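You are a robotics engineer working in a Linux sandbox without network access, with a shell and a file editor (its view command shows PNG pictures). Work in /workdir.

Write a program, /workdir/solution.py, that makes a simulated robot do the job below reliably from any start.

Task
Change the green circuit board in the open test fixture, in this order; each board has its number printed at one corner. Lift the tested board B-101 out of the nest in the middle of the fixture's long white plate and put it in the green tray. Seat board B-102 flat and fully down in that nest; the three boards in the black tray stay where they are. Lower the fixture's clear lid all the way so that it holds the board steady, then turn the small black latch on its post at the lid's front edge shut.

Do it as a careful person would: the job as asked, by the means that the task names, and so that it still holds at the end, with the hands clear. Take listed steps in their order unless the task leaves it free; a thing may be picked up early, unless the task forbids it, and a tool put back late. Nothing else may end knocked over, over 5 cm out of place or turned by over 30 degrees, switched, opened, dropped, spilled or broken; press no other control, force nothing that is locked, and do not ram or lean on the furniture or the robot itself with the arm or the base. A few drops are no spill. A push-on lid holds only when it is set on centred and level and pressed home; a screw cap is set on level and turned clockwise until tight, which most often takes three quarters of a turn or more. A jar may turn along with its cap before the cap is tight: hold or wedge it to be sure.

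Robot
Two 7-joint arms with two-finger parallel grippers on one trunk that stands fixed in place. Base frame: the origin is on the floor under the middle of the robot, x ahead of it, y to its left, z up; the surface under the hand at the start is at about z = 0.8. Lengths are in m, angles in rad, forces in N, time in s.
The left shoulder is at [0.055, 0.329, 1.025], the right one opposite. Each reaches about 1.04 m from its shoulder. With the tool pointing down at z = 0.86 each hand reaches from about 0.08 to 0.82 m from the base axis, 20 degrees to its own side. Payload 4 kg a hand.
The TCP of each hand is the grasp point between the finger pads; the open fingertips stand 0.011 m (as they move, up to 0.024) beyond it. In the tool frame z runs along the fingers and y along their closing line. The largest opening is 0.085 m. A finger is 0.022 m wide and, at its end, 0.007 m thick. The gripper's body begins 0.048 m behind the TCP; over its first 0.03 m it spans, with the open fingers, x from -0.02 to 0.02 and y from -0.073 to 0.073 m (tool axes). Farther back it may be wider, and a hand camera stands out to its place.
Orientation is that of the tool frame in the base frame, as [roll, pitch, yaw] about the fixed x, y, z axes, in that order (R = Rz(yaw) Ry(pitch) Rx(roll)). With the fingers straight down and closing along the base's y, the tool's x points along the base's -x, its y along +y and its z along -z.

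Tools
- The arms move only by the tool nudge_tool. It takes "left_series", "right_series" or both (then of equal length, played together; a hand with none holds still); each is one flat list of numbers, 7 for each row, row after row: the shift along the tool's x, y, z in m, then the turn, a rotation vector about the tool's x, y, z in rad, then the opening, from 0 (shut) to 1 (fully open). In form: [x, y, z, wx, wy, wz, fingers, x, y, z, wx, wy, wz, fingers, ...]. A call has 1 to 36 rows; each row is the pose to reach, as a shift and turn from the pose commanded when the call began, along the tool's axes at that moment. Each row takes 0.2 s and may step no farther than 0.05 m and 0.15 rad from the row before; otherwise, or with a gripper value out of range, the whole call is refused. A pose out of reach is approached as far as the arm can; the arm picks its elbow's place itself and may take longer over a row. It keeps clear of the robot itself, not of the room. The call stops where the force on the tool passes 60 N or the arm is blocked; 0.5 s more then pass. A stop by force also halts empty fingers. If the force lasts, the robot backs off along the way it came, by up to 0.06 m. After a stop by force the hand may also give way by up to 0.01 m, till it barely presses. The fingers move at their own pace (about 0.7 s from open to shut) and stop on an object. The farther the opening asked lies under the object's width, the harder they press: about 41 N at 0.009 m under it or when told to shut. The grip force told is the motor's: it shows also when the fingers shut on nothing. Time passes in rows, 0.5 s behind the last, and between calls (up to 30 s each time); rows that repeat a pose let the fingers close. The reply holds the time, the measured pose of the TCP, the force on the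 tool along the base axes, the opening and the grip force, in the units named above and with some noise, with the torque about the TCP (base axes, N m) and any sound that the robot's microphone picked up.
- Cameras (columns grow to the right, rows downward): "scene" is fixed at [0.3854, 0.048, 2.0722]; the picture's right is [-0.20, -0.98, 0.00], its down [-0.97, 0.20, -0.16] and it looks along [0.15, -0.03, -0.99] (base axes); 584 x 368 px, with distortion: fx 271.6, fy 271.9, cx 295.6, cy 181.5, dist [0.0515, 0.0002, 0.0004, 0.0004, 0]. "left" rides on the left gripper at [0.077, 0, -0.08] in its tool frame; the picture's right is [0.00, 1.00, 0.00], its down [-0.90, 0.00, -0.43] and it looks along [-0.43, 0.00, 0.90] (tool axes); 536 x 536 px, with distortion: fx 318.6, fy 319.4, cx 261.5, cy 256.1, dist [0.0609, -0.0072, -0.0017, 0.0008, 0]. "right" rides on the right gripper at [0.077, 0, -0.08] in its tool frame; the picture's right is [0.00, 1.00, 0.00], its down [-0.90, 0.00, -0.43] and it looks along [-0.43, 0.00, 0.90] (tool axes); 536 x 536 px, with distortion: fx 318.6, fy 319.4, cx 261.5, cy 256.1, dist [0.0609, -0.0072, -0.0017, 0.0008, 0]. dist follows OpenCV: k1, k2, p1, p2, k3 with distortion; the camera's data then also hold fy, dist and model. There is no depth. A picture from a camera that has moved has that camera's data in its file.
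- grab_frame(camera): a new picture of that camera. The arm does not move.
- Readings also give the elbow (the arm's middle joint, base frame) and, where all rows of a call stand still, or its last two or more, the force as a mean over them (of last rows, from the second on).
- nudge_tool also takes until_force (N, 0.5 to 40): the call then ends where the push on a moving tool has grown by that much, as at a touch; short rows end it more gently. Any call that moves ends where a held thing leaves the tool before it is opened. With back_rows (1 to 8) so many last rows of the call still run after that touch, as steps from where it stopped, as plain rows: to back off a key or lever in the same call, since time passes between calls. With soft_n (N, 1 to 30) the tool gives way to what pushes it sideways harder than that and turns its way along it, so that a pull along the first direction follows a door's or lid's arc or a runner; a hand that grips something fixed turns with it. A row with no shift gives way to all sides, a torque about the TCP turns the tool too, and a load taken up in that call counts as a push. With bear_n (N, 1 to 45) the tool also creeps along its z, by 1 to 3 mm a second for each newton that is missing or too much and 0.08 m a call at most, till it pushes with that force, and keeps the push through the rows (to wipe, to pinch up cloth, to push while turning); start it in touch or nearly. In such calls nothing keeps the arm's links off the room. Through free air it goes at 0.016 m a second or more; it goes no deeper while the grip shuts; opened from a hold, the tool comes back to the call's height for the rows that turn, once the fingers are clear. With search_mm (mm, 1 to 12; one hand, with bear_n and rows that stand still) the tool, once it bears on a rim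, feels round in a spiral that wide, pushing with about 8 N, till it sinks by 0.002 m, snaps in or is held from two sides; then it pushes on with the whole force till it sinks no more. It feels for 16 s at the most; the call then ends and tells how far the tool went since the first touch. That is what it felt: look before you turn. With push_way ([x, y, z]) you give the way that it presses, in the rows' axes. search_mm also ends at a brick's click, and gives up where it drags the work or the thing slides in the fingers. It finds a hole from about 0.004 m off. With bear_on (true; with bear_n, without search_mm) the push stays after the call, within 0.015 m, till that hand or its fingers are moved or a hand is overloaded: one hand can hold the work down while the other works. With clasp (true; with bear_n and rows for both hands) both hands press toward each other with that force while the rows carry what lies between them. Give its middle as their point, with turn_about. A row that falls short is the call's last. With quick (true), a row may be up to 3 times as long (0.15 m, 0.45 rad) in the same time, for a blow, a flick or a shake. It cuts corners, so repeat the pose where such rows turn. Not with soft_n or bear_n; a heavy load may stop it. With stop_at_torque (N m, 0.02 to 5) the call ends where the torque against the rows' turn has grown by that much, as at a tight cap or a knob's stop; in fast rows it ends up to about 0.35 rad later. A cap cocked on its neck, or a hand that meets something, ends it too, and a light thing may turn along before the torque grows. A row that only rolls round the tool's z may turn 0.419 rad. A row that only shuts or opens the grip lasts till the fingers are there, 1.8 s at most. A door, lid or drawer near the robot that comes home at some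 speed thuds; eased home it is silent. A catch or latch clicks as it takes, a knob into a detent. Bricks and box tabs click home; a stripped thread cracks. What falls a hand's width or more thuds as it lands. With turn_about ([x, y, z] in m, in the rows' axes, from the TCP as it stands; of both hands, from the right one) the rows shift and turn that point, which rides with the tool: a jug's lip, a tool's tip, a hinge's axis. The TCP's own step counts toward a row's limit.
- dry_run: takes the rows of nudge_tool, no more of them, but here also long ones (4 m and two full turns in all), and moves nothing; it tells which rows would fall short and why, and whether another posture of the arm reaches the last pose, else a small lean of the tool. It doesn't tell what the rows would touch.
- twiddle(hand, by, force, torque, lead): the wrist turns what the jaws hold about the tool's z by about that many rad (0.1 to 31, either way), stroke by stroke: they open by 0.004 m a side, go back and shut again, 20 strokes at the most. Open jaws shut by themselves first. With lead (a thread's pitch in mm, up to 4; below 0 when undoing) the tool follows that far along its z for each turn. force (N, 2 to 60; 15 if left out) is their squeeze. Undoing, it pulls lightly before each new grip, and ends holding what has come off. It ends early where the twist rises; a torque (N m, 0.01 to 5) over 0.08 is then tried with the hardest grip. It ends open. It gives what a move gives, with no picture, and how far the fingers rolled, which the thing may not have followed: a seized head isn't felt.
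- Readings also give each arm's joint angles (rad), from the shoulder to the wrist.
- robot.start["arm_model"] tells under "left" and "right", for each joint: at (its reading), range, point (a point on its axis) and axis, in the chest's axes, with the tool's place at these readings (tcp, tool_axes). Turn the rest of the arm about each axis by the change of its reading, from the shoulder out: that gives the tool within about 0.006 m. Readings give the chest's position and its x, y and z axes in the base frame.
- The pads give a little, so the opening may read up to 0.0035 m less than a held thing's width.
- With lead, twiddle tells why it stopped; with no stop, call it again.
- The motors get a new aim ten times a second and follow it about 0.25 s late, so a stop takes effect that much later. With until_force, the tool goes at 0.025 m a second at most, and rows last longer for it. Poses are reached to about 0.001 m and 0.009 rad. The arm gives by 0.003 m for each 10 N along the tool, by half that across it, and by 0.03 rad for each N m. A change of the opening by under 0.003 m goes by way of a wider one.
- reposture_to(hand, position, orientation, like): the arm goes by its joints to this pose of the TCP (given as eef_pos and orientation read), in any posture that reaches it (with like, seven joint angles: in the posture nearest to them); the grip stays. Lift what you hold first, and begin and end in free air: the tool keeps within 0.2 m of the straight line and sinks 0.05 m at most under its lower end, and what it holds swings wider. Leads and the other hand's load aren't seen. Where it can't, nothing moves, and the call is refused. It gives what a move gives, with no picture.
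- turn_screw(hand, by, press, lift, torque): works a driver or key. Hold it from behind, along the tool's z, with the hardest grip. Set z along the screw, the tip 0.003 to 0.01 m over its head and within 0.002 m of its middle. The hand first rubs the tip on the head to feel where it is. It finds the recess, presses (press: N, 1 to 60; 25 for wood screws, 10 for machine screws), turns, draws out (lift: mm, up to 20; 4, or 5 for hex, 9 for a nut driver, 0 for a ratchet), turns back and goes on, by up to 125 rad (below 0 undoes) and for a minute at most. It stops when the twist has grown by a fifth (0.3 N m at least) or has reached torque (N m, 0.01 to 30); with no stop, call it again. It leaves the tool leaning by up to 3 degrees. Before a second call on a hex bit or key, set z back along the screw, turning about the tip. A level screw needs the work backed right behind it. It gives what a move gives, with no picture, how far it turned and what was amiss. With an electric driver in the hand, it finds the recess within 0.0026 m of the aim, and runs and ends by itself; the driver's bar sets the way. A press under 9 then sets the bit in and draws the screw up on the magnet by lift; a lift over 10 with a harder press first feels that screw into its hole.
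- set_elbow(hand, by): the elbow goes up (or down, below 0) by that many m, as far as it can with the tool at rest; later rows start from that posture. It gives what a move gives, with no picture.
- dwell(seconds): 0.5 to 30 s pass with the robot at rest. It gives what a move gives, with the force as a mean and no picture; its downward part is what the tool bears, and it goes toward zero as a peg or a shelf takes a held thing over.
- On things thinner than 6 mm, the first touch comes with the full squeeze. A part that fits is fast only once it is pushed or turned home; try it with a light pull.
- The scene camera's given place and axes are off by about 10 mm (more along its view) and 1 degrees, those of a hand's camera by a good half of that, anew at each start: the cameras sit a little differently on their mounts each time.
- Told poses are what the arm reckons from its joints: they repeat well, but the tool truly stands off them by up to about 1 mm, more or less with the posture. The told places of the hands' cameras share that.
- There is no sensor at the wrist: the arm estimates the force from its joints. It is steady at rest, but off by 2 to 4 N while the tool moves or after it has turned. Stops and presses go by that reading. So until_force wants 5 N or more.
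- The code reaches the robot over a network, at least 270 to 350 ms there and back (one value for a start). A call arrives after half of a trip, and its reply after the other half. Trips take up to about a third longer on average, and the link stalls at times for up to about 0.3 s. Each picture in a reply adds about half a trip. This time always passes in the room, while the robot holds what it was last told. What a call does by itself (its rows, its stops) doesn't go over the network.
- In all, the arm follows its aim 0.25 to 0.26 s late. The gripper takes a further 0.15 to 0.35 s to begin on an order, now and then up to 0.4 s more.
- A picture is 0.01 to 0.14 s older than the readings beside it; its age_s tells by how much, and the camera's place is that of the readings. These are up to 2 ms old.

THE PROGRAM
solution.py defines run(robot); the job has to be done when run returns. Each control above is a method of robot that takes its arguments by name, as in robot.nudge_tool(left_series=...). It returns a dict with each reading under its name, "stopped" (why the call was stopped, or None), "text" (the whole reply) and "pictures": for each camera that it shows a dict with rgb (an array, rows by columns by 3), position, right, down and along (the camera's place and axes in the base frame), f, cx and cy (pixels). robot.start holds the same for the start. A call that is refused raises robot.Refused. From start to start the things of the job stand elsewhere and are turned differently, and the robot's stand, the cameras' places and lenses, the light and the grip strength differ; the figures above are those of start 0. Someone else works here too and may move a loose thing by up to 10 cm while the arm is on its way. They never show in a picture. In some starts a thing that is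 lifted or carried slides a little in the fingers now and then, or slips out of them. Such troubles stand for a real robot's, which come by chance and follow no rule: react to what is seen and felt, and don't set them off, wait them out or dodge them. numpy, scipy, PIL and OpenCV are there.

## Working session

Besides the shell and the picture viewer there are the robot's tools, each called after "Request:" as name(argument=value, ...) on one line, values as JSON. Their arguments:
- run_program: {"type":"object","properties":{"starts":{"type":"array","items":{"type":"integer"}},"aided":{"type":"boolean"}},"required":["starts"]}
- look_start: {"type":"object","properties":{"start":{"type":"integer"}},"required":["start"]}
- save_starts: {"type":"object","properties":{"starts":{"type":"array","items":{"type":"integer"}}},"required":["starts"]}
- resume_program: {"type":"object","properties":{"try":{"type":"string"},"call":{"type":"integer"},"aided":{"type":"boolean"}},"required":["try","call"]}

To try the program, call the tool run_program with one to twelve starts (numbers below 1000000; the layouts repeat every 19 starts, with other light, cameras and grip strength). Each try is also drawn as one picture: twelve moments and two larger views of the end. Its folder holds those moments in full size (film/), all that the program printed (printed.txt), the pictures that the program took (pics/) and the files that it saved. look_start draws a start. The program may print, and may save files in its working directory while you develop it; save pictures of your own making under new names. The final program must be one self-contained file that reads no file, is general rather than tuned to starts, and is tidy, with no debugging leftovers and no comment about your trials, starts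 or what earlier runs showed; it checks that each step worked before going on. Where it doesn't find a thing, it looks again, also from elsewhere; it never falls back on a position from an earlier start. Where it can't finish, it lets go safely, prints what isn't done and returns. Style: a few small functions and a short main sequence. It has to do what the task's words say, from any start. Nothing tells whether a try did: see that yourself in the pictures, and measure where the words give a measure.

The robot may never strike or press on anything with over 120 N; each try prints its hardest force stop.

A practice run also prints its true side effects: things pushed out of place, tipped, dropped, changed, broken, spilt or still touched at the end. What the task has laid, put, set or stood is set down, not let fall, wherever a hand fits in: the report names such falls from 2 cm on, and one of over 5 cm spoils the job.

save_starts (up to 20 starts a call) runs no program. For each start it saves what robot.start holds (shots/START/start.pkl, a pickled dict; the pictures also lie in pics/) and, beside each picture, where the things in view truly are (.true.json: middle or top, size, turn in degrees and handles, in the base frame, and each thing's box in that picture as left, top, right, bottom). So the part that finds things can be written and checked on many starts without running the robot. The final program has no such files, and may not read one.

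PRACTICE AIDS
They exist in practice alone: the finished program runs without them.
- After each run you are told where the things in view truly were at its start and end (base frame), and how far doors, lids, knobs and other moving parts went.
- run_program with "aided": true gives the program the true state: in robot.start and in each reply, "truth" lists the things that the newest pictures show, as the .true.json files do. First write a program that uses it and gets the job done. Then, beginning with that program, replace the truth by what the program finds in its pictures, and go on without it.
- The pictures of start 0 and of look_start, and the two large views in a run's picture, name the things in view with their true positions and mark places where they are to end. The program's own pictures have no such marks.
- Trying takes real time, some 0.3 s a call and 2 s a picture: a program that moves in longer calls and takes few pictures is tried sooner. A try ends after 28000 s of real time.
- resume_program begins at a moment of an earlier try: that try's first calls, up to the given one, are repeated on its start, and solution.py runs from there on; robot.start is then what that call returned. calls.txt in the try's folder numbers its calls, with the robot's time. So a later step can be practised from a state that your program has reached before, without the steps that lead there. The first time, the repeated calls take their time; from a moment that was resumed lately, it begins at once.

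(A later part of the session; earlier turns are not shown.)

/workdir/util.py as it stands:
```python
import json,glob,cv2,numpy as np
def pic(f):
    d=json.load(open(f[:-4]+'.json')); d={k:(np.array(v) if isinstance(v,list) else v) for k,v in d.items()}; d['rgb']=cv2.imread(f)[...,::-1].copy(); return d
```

View /workdir/pics/m1.png

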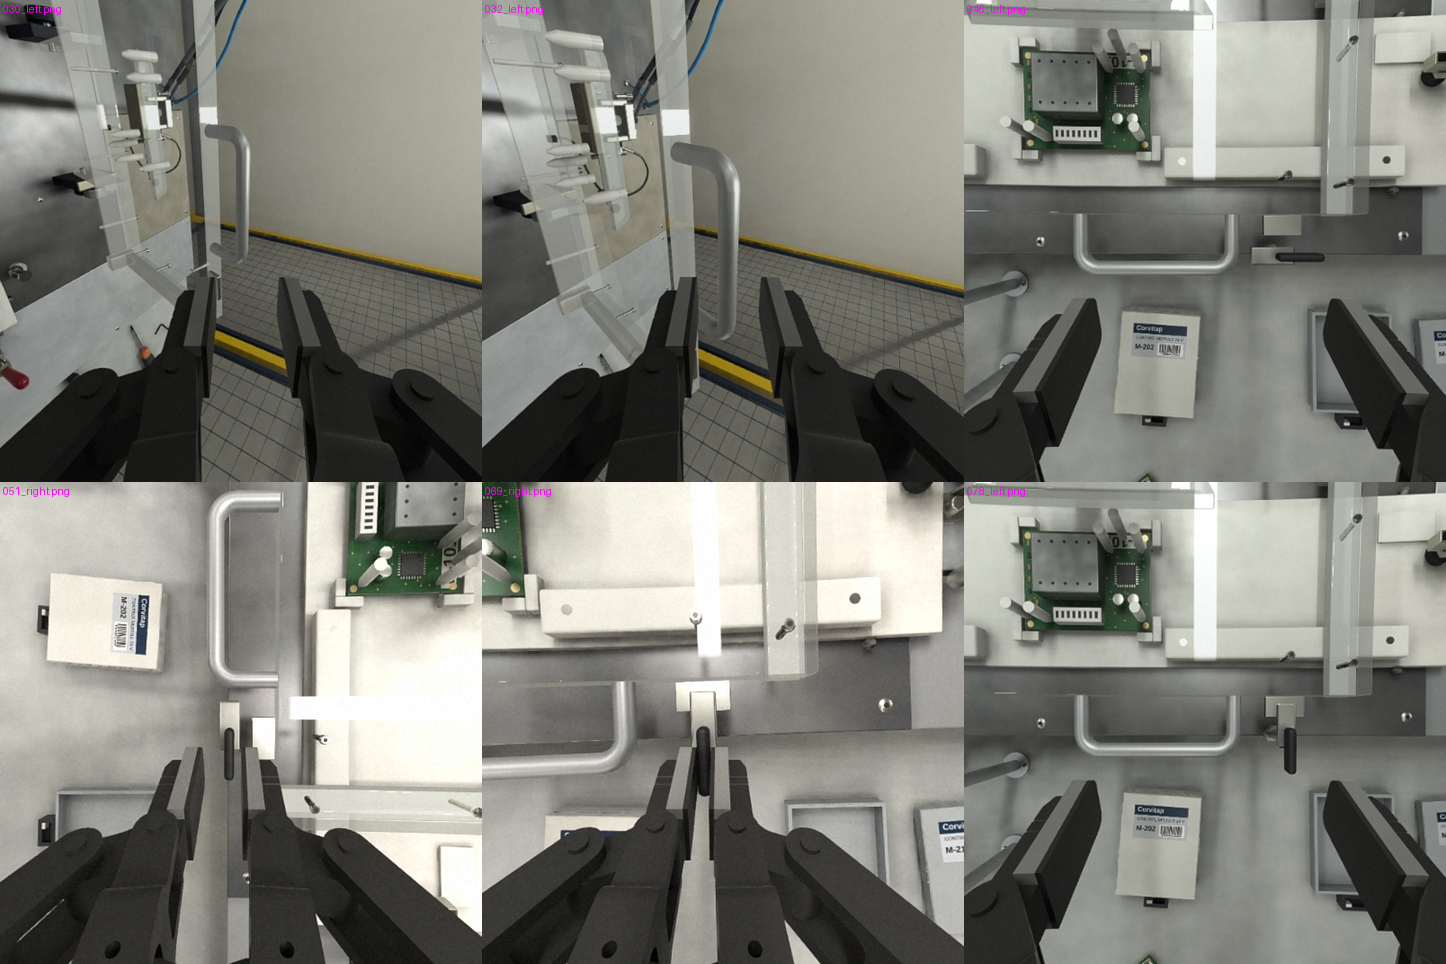

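```bash
cd /workdir; cat src/a_geom.py; cat src/b_view.py
```

```text
"""Change the board in the test fixture, lower the lid and shut the latch.

Poses are 4 x 4 matrices in the base frame, lengths are in m and angles in degrees.
A board's frame has its origin under the board's middle and x pointing away from the
white connector. The nest's frame is that of a board seated in it.
"""
import cv2
import numpy as np
from numpy.linalg import inv, norm
from scipy import fft, ndimage, optimize
from scipy.spatial.transform import Rotation

BENCH_Z = 0.80
NEST_Z = BENCH_Z + 0.10
CAN_WIDTH = 0.0455              # the metal can on a board, by which it is held
TRAY_SIZE = (0.170, 0.150)
TRAY_RIM, TRAY_FLOOR = 0.022, 0.003
LEAN = 25                       # at this lean of the fingers the hand camera looks straight down


class Trouble(Exception):
    """A step cannot be finished."""


# ------------------------------------------------------------------ poses

def frame(point=(0, 0, 0), yaw=0, pitch=0, roll=0):
    pose = np.eye(4)
    pose[:3, :3] = Rotation.from_euler("xyz", [roll, pitch, yaw], degrees=True).as_matrix()
    pose[:3, 3] = point
    return pose


def twist(x):
    """The pose for a shift and a rotation vector."""
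    pose = frame(x[:3])
    pose[:3, :3] = Rotation.from_rotvec(x[3:6]).as_matrix()
    return pose


def carry_points(pose, points):
    return np.asarray(points) @ pose[:3, :3].T + pose[:3, 3]


def raised(pose, height):
    return frame((0, 0, height)) @ pose


def yaw_of(pose):
    return np.degrees(np.arctan2(pose[1, 0], pose[0, 0]))


def tilt_of(pose):
    return np.degrees(np.arccos(np.clip(pose[2, 2], -1, 1)))


def levelled(pose):
    return frame(pose[:3, 3], yaw_of(pose))


def hand_at(point, yaw=0, lean=LEAN):
    """The tool with its fingers down and leaning toward yaw, its camera on the upper side."""
    return frame(point, yaw, -lean, 180)


# ------------------------------------------------------------------ shapes
# A shape is a list of edge samples: point, direction (anticlockwise round the shape) and
# +1 where the inside is darker, -1 where it is lighter, 0 where it may be either.

def box(x, y, z, size_x, size_y, shade, pitch=4.0):
    """The edge of a level rectangle, given in mm."""
    rows = []
    for side, (half, length) in enumerate(2 * [(size_x / 2, size_y), (size_y / 2, size_x)]):
        out = np.array([np.cos(side * np.pi / 2), np.sin(side * np.pi / 2), 0])
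        along = np.cross((0, 0, 1), out)
        count = max(1, round(length / pitch))
        for t in (np.arange(count) + 0.5) / count - 0.5:
            rows.append([*((x, y, z) + half * out + 0.9 * t * length * along) / 1000, *along, shade])
    return np.array(rows)


def disc(x, y, z, radius, shade, count):
    """The edge of a level circle, given in mm."""
    return np.array([[(x + radius * np.cos(a)) / 1000, (y + radius * np.sin(a)) / 1000, z / 1000,
                      -np.sin(a), np.cos(a), 0, shade]
                     for a in np.arange(count) * 2 * np.pi / count])


CORNERS = [(-1, -1), (-1, 1), (1, 1), (1, -1)]
BOARD_PARTS = np.vstack([box(0, 0, 1.6, 72, 94, 0),            # outline
                         box(6, 10, 17, 39.5, 45.2, 0),        # can
                         box(-27, 5, 10, 10.2, 34.2, -1),      # connector
                         box(5, -29, 2.6, 14, 14, 1)])         # chip
BOARD_MARKS = np.vstack([disc(6 + 14 * i, 10 + 8.5 * j, 17, 1, 1, 4)               # holes in the can
                         for i in (-1, 1) for j in range(-2, 3)]
                        + [box(-27, 4 * j - 8.5, 10, 5, 2, 1, 2.5) for j in range(8)]  # slots
                        + [disc(32.1 * i, 43.1 * j, 1.6, 2.4, -1, 6) for i, j in CORNERS])  # pads
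BOARD_HULL = np.array([(0.036 * i, 0.047 * j, 0) for i, j in CORNERS]
                      + [(0.006 + 0.02 * i, 0.01 + 0.023 * j, 0.017) for i, j in CORNERS])
NEST_BLOCKS = np.vstack([box(40.5 * i, 42.5 * j, 5, 6, 12, -1, 2.5) for i, j in CORNERS]
                        + [box(34.5 * i, 51.5 * j, 5, 18, 6, -1, 2.5) for i, j in CORNERS])


# ------------------------------------------------------------------ seeing

class View:
    """A picture with its camera's pose."""

    def __init__(self, picture, mount=np.eye(4)):
        self.picture = picture
        self.told = frame(picture["position"])
        axes = np.column_stack([picture["right"], picture["down"], picture["along"]])
        self.told[:3, :3] = Rotation.from_matrix(axes).as_matrix()
        self.camera = self.told @ mount
        self.rgb = np.asarray(picture["rgb"], np.float32)
        self.grey = cv2.GaussianBlur(self.rgb.mean(axis=2), (0, 0), 0.6)

    def project(self, pose, points):
        """Pixels of points that are given in the frame pose."""
        local = carry_points(inv(self.camera) @ pose, points)
        x, y = np.moveaxis(np.clip(local[..., :2] / np.maximum(local[..., 2:], 1e-3), -2, 2), -1, 0)
        pic = self.picture
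        k1, k2, p1, p2, k3 = pic.get("dist", np.zeros(5))
        r2 = x * x + y * y
        radial = 1 + r2 * (k1 + r2 * (k2 + r2 * k3))
        u = x * radial + 2 * p1 * x * y + p2 * (r2 + 2 * x * x)
        v = y * radial + 2 * p2 * x * y + p1 * (r2 + 2 * y * y)
        return np.stack([pic["f"] * u + pic["cx"], pic.get("fy", pic["f"]) * v + pic["cy"]], -1)

    def plan(self, image, pose, count, step, outside=None):
        """The image laid on the xy plane of pose: count by count cells, the first index along x."""
        ticks = (np.arange(count) - (count - 1) / 2) * step
        points = np.stack([*np.meshgrid(ticks, ticks, indexing="ij"), np.zeros((count, count))], -1)
        border = cv2.BORDER_REPLICATE if outside is None else cv2.BORDER_CONSTANT
        return cv2.remap(image, self.project(pose, points).astype(np.float32), None,
                         cv2.INTER_LINEAR, borderMode=border, borderValue=outside or 0)

    def greenness(self):
        red, green, blue = np.moveaxis(cv2.GaussianBlur(self.rgb, (0, 0), 1), -1, 0)
        return (green - np.maximum(red, blue)) / (green + 20)

    def edges(self, pose, shape, reach):
        """For each sample of the shape, the image edge within reach (m): pixel, normal, found."""
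        pixels = self.project(pose, shape[:, :3])
        along = self.project(pose, shape[:, :3] + 1e-4 * shape[:, 3:6]) - pixels
        normal = along[:, ::-1] * (-1, 1) / (norm(along, axis=1, keepdims=True) + 1e-9)
        reach = max(1.2, reach * self.picture["f"] / norm(pose[:3, 3] - self.camera[:3, 3]))
        offsets = np.arange(-np.ceil(reach) - 1, np.ceil(reach) + 1.1, 0.5)
        spots = pixels[:, None] + offsets[:, None] * normal[:, None]
        grey = ndimage.map_coordinates(self.grey, [spots[..., 1], spots[..., 0]], cval=np.nan)
        rise = np.nan_to_num(grey[:, 2:] - grey[:, :-2])
        rise = np.where(shape[:, 6:], rise * shape[:, 6:], abs(rise))
        before, here, after = rise[:, :-2], rise[:, 1:-1], rise[:, 2:]
        offsets = offsets[2:-2] + 0.25 * (before - after) / np.minimum(before - 2 * here + after, -1e-6)
        peak = (here >= before) & (here >= after) & (here > 2.5)
        score = np.sqrt(here * peak + 0.0) * np.exp(-(offsets / reach) ** 2)
        best = np.arange(len(shape)), score.argmax(axis=1)
        found = peak[best]
        return pixels + np.where(found, offsets[best], 0)[:, None] * normal, normal, found

    def fit(self, pose, stages, stiff=0.5):
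        """Move pose till the shapes lie on the image's edges; stages are (shape, reach)."""
        for shape, reach in stages:
            pixels, normal, found = self.edges(pose, shape, reach)

            def misses(x):
                apart = (self.project(pose @ twist(x), shape[:, :3]) - pixels) * normal
                return np.r_[apart.sum(axis=1) * found, 10 * x[:3], stiff * x[3:5], 0.5 * x[5]]

            pose = pose @ twist(optimize.least_squares(
                misses, np.zeros(6), loss="cauchy", f_scale=300 * reach,
                x_scale=3 * [1e-3] + 3 * [1e-2], max_nfev=20).x)
        return pose

    def agreement(self, pose, shape, pixels=0.7):
        """The share of the shape's samples that lie on an image edge."""
        spots, _, found = self.edges(pose, shape, 0.001)
        return np.mean(found & (norm(spots - self.project(pose, shape[:, :3]), axis=1) < pixels))


def edge_directions(view, pose, count, step):
    """Edges on the plane of pose as complex numbers: size up to 1, angle twice the edge's."""
    grey = cv2.GaussianBlur(view.plan(view.grey, pose, 2 * count, step / 2), (0, 0), 0.7)
    slope = np.gradient(grey, axis=0) + 1j * np.gradient(grey, axis=1)
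    field = slope ** 2 / (abs(slope) ** 2 + (0.04 * grey + 1) ** 2)
    return ndimage.gaussian_filter(field.reshape(count, 2, count, 2).mean(axis=(1, 3)), 0.6)


def board_guesses(view, middle, count=256, step=0.002):
    """Places round middle, and at its height, that look like a level board: (score, pose), best first."""
    layers = [(BOARD_PARTS[np.isclose(BOARD_PARTS[:, 2], z)],
               fft.fft2(edge_directions(view, raised(frame(middle), z), count, step).astype(np.complex64)))
              for z in np.unique(BOARD_PARTS[:, 2])]
    yaws, scores = np.arange(0, 360, 5), []
    for yaw in yaws:
        total = 0
        for shape, spectrum in layers:
            cells = np.round(carry_points(frame(yaw=yaw), shape[:, :3]) / step).astype(int) % count
            along = carry_points(frame(yaw=yaw), shape[:, 3:6])
            stamp = np.zeros((count, count), np.complex64)
            stamp[cells[:, 0], cells[:, 1]] = -(along[:, 0] + 1j * along[:, 1]) ** 2
            total = total + spectrum * fft.fft2(stamp).conj()
        scores.append(fft.ifft2(total).real / len(BOARD_PARTS))
    green = (view.plan(view.greenness(), frame(middle), count, step, 0.0) > 0.1).astype(np.float32)
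    best = np.max(scores, axis=0) * (cv2.blur(green, 2 * (round(0.08 / step),)) > 0.05)
    peaks = np.argwhere((best == ndimage.maximum_filter(best, round(0.06 / step))) & (best > 0.15))
    return sorted(((best[i, j], frame(middle + np.r_[(np.array([i, j]) - (count - 1) / 2) * step, 0],
                                      yaws[np.argmax([score[i, j] for score in scores])]))
                   for i, j in peaks), key=lambda guess: -guess[0])


def fit_board(view, guess):
    """The board's pose near the guess, and how well its small marks agree."""
    whole = np.vstack([BOARD_PARTS, BOARD_MARKS])
    pose = view.fit(guess, [(BOARD_PARTS, 0.005), (BOARD_PARTS, 0.003)], stiff=20)
    pose = view.fit(pose, [(BOARD_PARTS, 0.002), (whole, 0.001), (whole, 0.0007)])
    return pose, view.agreement(pose, BOARD_MARKS)


def find_tray(view, middle, held=None, count=200, step=0.004):
    """The green tray's pose, or None. What the fingers and a held board hide counts for nothing."""
    evidence = np.where(view.greenness() > 0.15, 1, -1).astype(np.float32)
    evidence[view.rgb.max(axis=2) < 0.4 * np.median(view.grey)] = 0
    if held is not None:
        outline = cv2.convexHull(view.project(held, 1.1 * BOARD_HULL).astype(np.int32))
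        cv2.fillConvexPoly(evidence, outline, 0)
    plan = view.plan(evidence, frame((*middle[:2], BENCH_Z + TRAY_RIM)), count, step, 0.0)
    ticks = np.arange(-36, 37) * step
    cells = np.stack([*np.meshgrid(ticks, ticks, indexing="ij"), np.zeros((73, 73))], -1)
    best, tray = 0.2, None
    for yaw in range(0, 180, 3):
        beyond = (abs(carry_points(frame(yaw=-yaw), cells)[..., :2]) - np.array(TRAY_SIZE) / 2).max(axis=-1)
        stamp = np.clip(-2 * beyond / step, -1, 1) * (beyond < 0.02)
        score = cv2.filter2D(plan, -1, stamp / abs(stamp).sum(), borderType=cv2.BORDER_CONSTANT)
        if score.max() > best:
            cell = np.array(np.unravel_index(score.argmax(), score.shape))
            best, tray = score.max(), frame((*(middle[:2] + (cell - (count - 1) / 2) * step), BENCH_Z), yaw)
    return tray, best
```

```bash
cd /workdir; cat src/c_arm.py; cat src/d_exp.py; cat t4.py; ls; ls runs
```

```text
# ------------------------------------------------------------------ moving

class Slipped(Exception):
    """The board has left the fingers."""


class Arm:
    """One arm with its gripper and camera."""

    UPRIGHT = frame(roll=180)

    def __init__(self, robot, side):
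        self.robot, self.side = robot, side
        self.mount = np.eye(4)      # the camera's true pose in the frame of its told one
        self.opening = 1.0
        self.held = None            # pose of the board in the tool's frame
        self.read(robot.start)
        self.lens = inv(self.pose) @ View(robot.grab_frame(camera=side)["pictures"][side]).told

    def read(self, reply):
        roll, pitch, yaw = np.degrees(reply[self.side + "_orientation"])
        self.pose = frame(reply[self.side + "_eef_pos"], yaw, pitch, roll)
        self.gap = reply[self.side + "_finger_gap"]
        self.reply = reply
        if self.held is not None and self.gap < 0.02:
            self.held = None
            raise Slipped

    def look(self):
        view = View(self.robot.grab_frame(camera=self.side)["pictures"][self.side], self.mount)
        self.pose = view.told @ inv(self.lens)
        return view

    def steps(self, goals, step, turn):
        """Poses from here through the goals. The yaw keeps off the side where the wrist's roll ends."""
        def numbers(pose):
            angles = Rotation.from_matrix((pose @ self.UPRIGHT)[:3, :3]).as_euler("zyx"[::-1], degrees=True)
            return np.r_[pose[:3, 3], (angles[2] + 220) % 360 - 220, angles[1], angles[0]]

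        poses, last = [], numbers(self.pose)
        for goal in map(numbers, goals):
            count = int(max(norm(goal[:3] - last[:3]) / step, abs(goal[3:] - last[3:]).sum() / turn)) + 1
            poses += [frame(x[:3], *x[3:]) @ self.UPRIGHT for x in np.linspace(last, goal, count + 1)[1:]]
            last = goal
        return poses

    def series(self, poses):
        rows = [inv(self.pose) @ pose for pose in poses]
        return {self.side + "_series": [float(value) for row in rows for value in (
            *row[:3, 3], *Rotation.from_matrix(row[:3, :3]).as_rotvec(), self.opening)]}

    def move(self, *goals, step=0.04, turn=7.0, **options):
        """Go through the goals; False if the move was stopped."""
        poses = self.steps(goals, step, turn)
        while poses:
            count = 24 if len(poses) > 36 or len(goals) < 9 and turn > 4 and step > 0.01 else 36
            reply = self.robot.nudge_tool(**self.series(poses[:count]), **options)
            print(self.side, reply["clock"], np.round(poses[:count][-1][:3, 3], 4), reply[self.side + "_eef_pos"], round(yaw_of(poses[:count][-1])), reply[self.side + "_contact_force"], reply[self.side + "_finger_gap"], reply[self.side + "_joint angles"], reply["stopped"], reply["text"].split("chest axes")[1].split("\n")[1:])  # DEBUG
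            self.read(reply)
            if reply["stopped"]:
                return False
            poses = poses[count:]
        return True

    def reaches(self, *goals):
        reply = self.robot.dry_run(**self.series(self.steps(goals, 0.25, 30)))
        print("dry", {k: v for k, v in reply.items()})  # DEBUG
        return "short" not in reply["text"] or "no row" in reply["text"]

    def settle(self, goal):
        """Go to the goal and correct what the arm misses it by."""
        for _ in range(3):
            self.move(goal)
            miss = inv(goal) @ self.pose
            if norm(miss[:3, 3]) < 0.0006 and norm(Rotation.from_matrix(miss[:3, :3]).as_rotvec()) < 0.008:
                break

    def grip(self, gap):
        self.opening = min(1.0, gap / 0.085)
        self.move(self.pose)

    def travel(self, goal, height=BENCH_Z + 0.24):
        """Go to the goal over the things on the bench."""
        way = [raised(pose, max(0, height - pose[2, 3])) for pose in (self.pose, goal)]
        return self.move(*way, goal)

    def go_home(self):
        """Come to the waiting place with the elbow up and every joint well inside its range."""
        self.move(raised(self.pose, max(0, BENCH_Z + 0.3 - self.pose[2, 3])))
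        point = (0.45, 0.2, BENCH_Z + 0.32) if self.side == "left" else (0.52, -0.33, BENCH_Z + 0.36)
        self.read(self.robot.reposture_to(
            hand=self.side, position=list(point), orientation=[np.pi, -np.radians(LEAN), 0.0],
            like=[0.3 * (self.side == "left"), 0.1, 0.0, 1.6, 0.0, 1.0, -0.3 * (self.side == "left")]))
        print(self.side, "home", self.reply["clock"], self.reply[self.side + "_joint angles"], self.reply["stopped"])  # DEBUG

    def eye_on(self, point, distance, yaw=0, lean=LEAN):
        """The tool pose that puts the point in the middle of the picture, that far from the camera."""
        hand = hand_at((0, 0, 0), yaw, lean)
        return frame(point - carry_points(hand @ self.lens, (0, 0, distance))) @ hand
def grasp_pose(board, flip=0, lean=LEAN):
    tip = hand_at((0.003, 0, 0.005 + 0.011 * np.sin(np.radians(lean))), 0, lean)
    return board @ frame((0.006, 0.010, 0), flip) @ tip @ frame((0, 0, -0.022))

def bar_at(nest, angle):
    return carry_points(nest @ frame((0.193, -0.057, 0.019), pitch=angle), (-0.3155, 0, 0.013))

def run(robot):
    np.set_printoptions(precision=4, suppress=True, linewidth=200)
    L, R = Arm(robot, "left"), Arm(robot, "right")
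    R.go_home(); L.go_home()
    L.move(hand_at((0.58, 0.13, 1.12)))
    v = L.look()
    G = board_guesses(v, np.array([0.7, 0.13, NEST_Z])); print([(round(s, 2), p[:3, 3]) for s, p in G])
    nest = levelled(fit_board(v, G[0][1])[0])
    for yaw, lean, d in ((0, 25, 0.2), (-45, 28, 0.18), (0, 50, 0.17), (25, 30, 0.18), (0, 25, 0.16)):
        L.move(L.eye_on(carry_points(nest, (0.015, 0, 0)), d, yaw, lean))
        p, a = fit_board(L.look(), nest); print("view", p[:3, 3], yaw_of(p), tilt_of(p), a)
    L.reaches(hand_at((0.9, 0.1, 1.0))); L.reaches(hand_at((0.6, 0.1, 1.0)))
    t = [o for o in robot.start["truth"] if o["name"] == "board nest"][0]["top"] if "truth" in robot.start else (0.742, 0.127, 0.9)
    nest = frame(np.array(t) + (0, 0, 0.001))
    L.move(hand_at(carry_points(nest, (-0.15, -0.05, 0.2))))
    grip = lambda a, back=0.008, lean=62: hand_at(bar_at(nest, a), 0, lean) @ frame((0, 0, -back), -90)
    L.opening = 0.3
    L.move(grip(72, 0.13)); L.look(); L.move(grip(72, 0.05)); L.look(); L.move(grip(72), until_force=8); L.grip(0.007)
    L.move(*[grip(a) for a in np.linspace(72, 4, 24)[1:]])
    L.move(grip(-0.6), step=0.002, until_force=12); print(inv(grip(0)) @ L.pose)
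    L.grip(0.025); L.move(grip(0, 0.06)); L.move(raised(L.pose, 0.1))
    L.opening = 1; L.move(L.eye_on(carry_points(nest, (-0.10, -0.09, 0.03)), 0.2)); L.look()
    L.go_home()
    pivot = nest @ frame((-0.115, -0.142, 0.032))
    wing = lambda a: pivot @ frame(yaw=a) @ hand_at((-0.0085, 0, 0.0047), 0, LEAN) @ frame((0, 0, -0.024))
    R.opening = 0.016 / 0.085
    R.travel(raised(wing(90), 0.04)); R.look(); R.settle(raised(wing(90), 0.02)); R.move(wing(90), step=0.003, until_force=8); R.look()
    R.grip(0.002); print(R.reply["text"])
    for a in (75, 60, 45, 30, 15, 5, 0, -3):
        R.move(*[wing(b) for b in (a + 3, a)]); print(a, R.reply["right_wrist_torque"], R.reply["right_grip_force"])
    R.look(); R.grip(0.016); R.move(raised(R.pose, 0.05)); R.look(); R.go_home()
    L.move(L.eye_on(carry_points(nest, (-0.10, -0.09, 0.03)), 0.2)); L.look(); L.go_home()
from dev import *
from util import *
np.set_printoptions(precision=2,suppress=True,linewidth=200)
V=[View(pic(f'runs/006_start0/pics/{k:03d}_left.png')) for k in (12,15,17,20,22)]
g=frame((0.740,0.122,0.906)); P=[fit_board(v,g)[0] for v in V]
def calib(V,P):
    def misses(x):
        board=frame(x[6:9],x[9]); out=[x[:3]/0.005*0.15,x[3:6]/0.01*0.15]
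        for v,p in zip(V,P):
            seen=v.told@twist(x[:6])@inv(v.camera)@p
            out.append((carry_points(seen,BOARD_HULL)-carry_points(board,BOARD_HULL)).ravel()*1000)
        return np.concatenate(out)
    r=optimize.least_squares(misses,np.r_[np.zeros(6),P[0][:3,3],yaw_of(P[0])],x_scale='jac'); return r.x,r.fun.std()
for sel in ([0,1,2,3,4],[1,2,3,4],[0,1,2],[1,3,4]):
    x,s=calib([V[i] for i in sel],[P[i] for i in sel]); print(sel,x[:9]*1000,x[9],s)
x,s=calib(V,P)
for v in V:
    v=View(v.picture,twist(x[:6])); b=frame(x[6:9],x[9]); p,a=fit_board(v,b)
    n=v.fit(p,[(NEST_BLOCKS,0.002),(NEST_BLOCKS,0.001)],stiff=200); d=inv(p)@n
    print(p[:3,3]*1000,round(yaw_of(p),2),'blocks',d[:3,3]*1000,round(yaw_of(d),2),v.agreement(n,NEST_BLOCKS))
ba.py
dev.py
ex1.py
ex2.py
ex3.py
geom.pkl
kin.py
lib0.py
mont.py
ortho.py
pics
runs
shots
solution.py
src
start0
summ.py
t1.py
t2.py
t3.py
t4.py
util.py
vis0.py
002_start0
003_start0
004_start0
005_start0
006_start0
```

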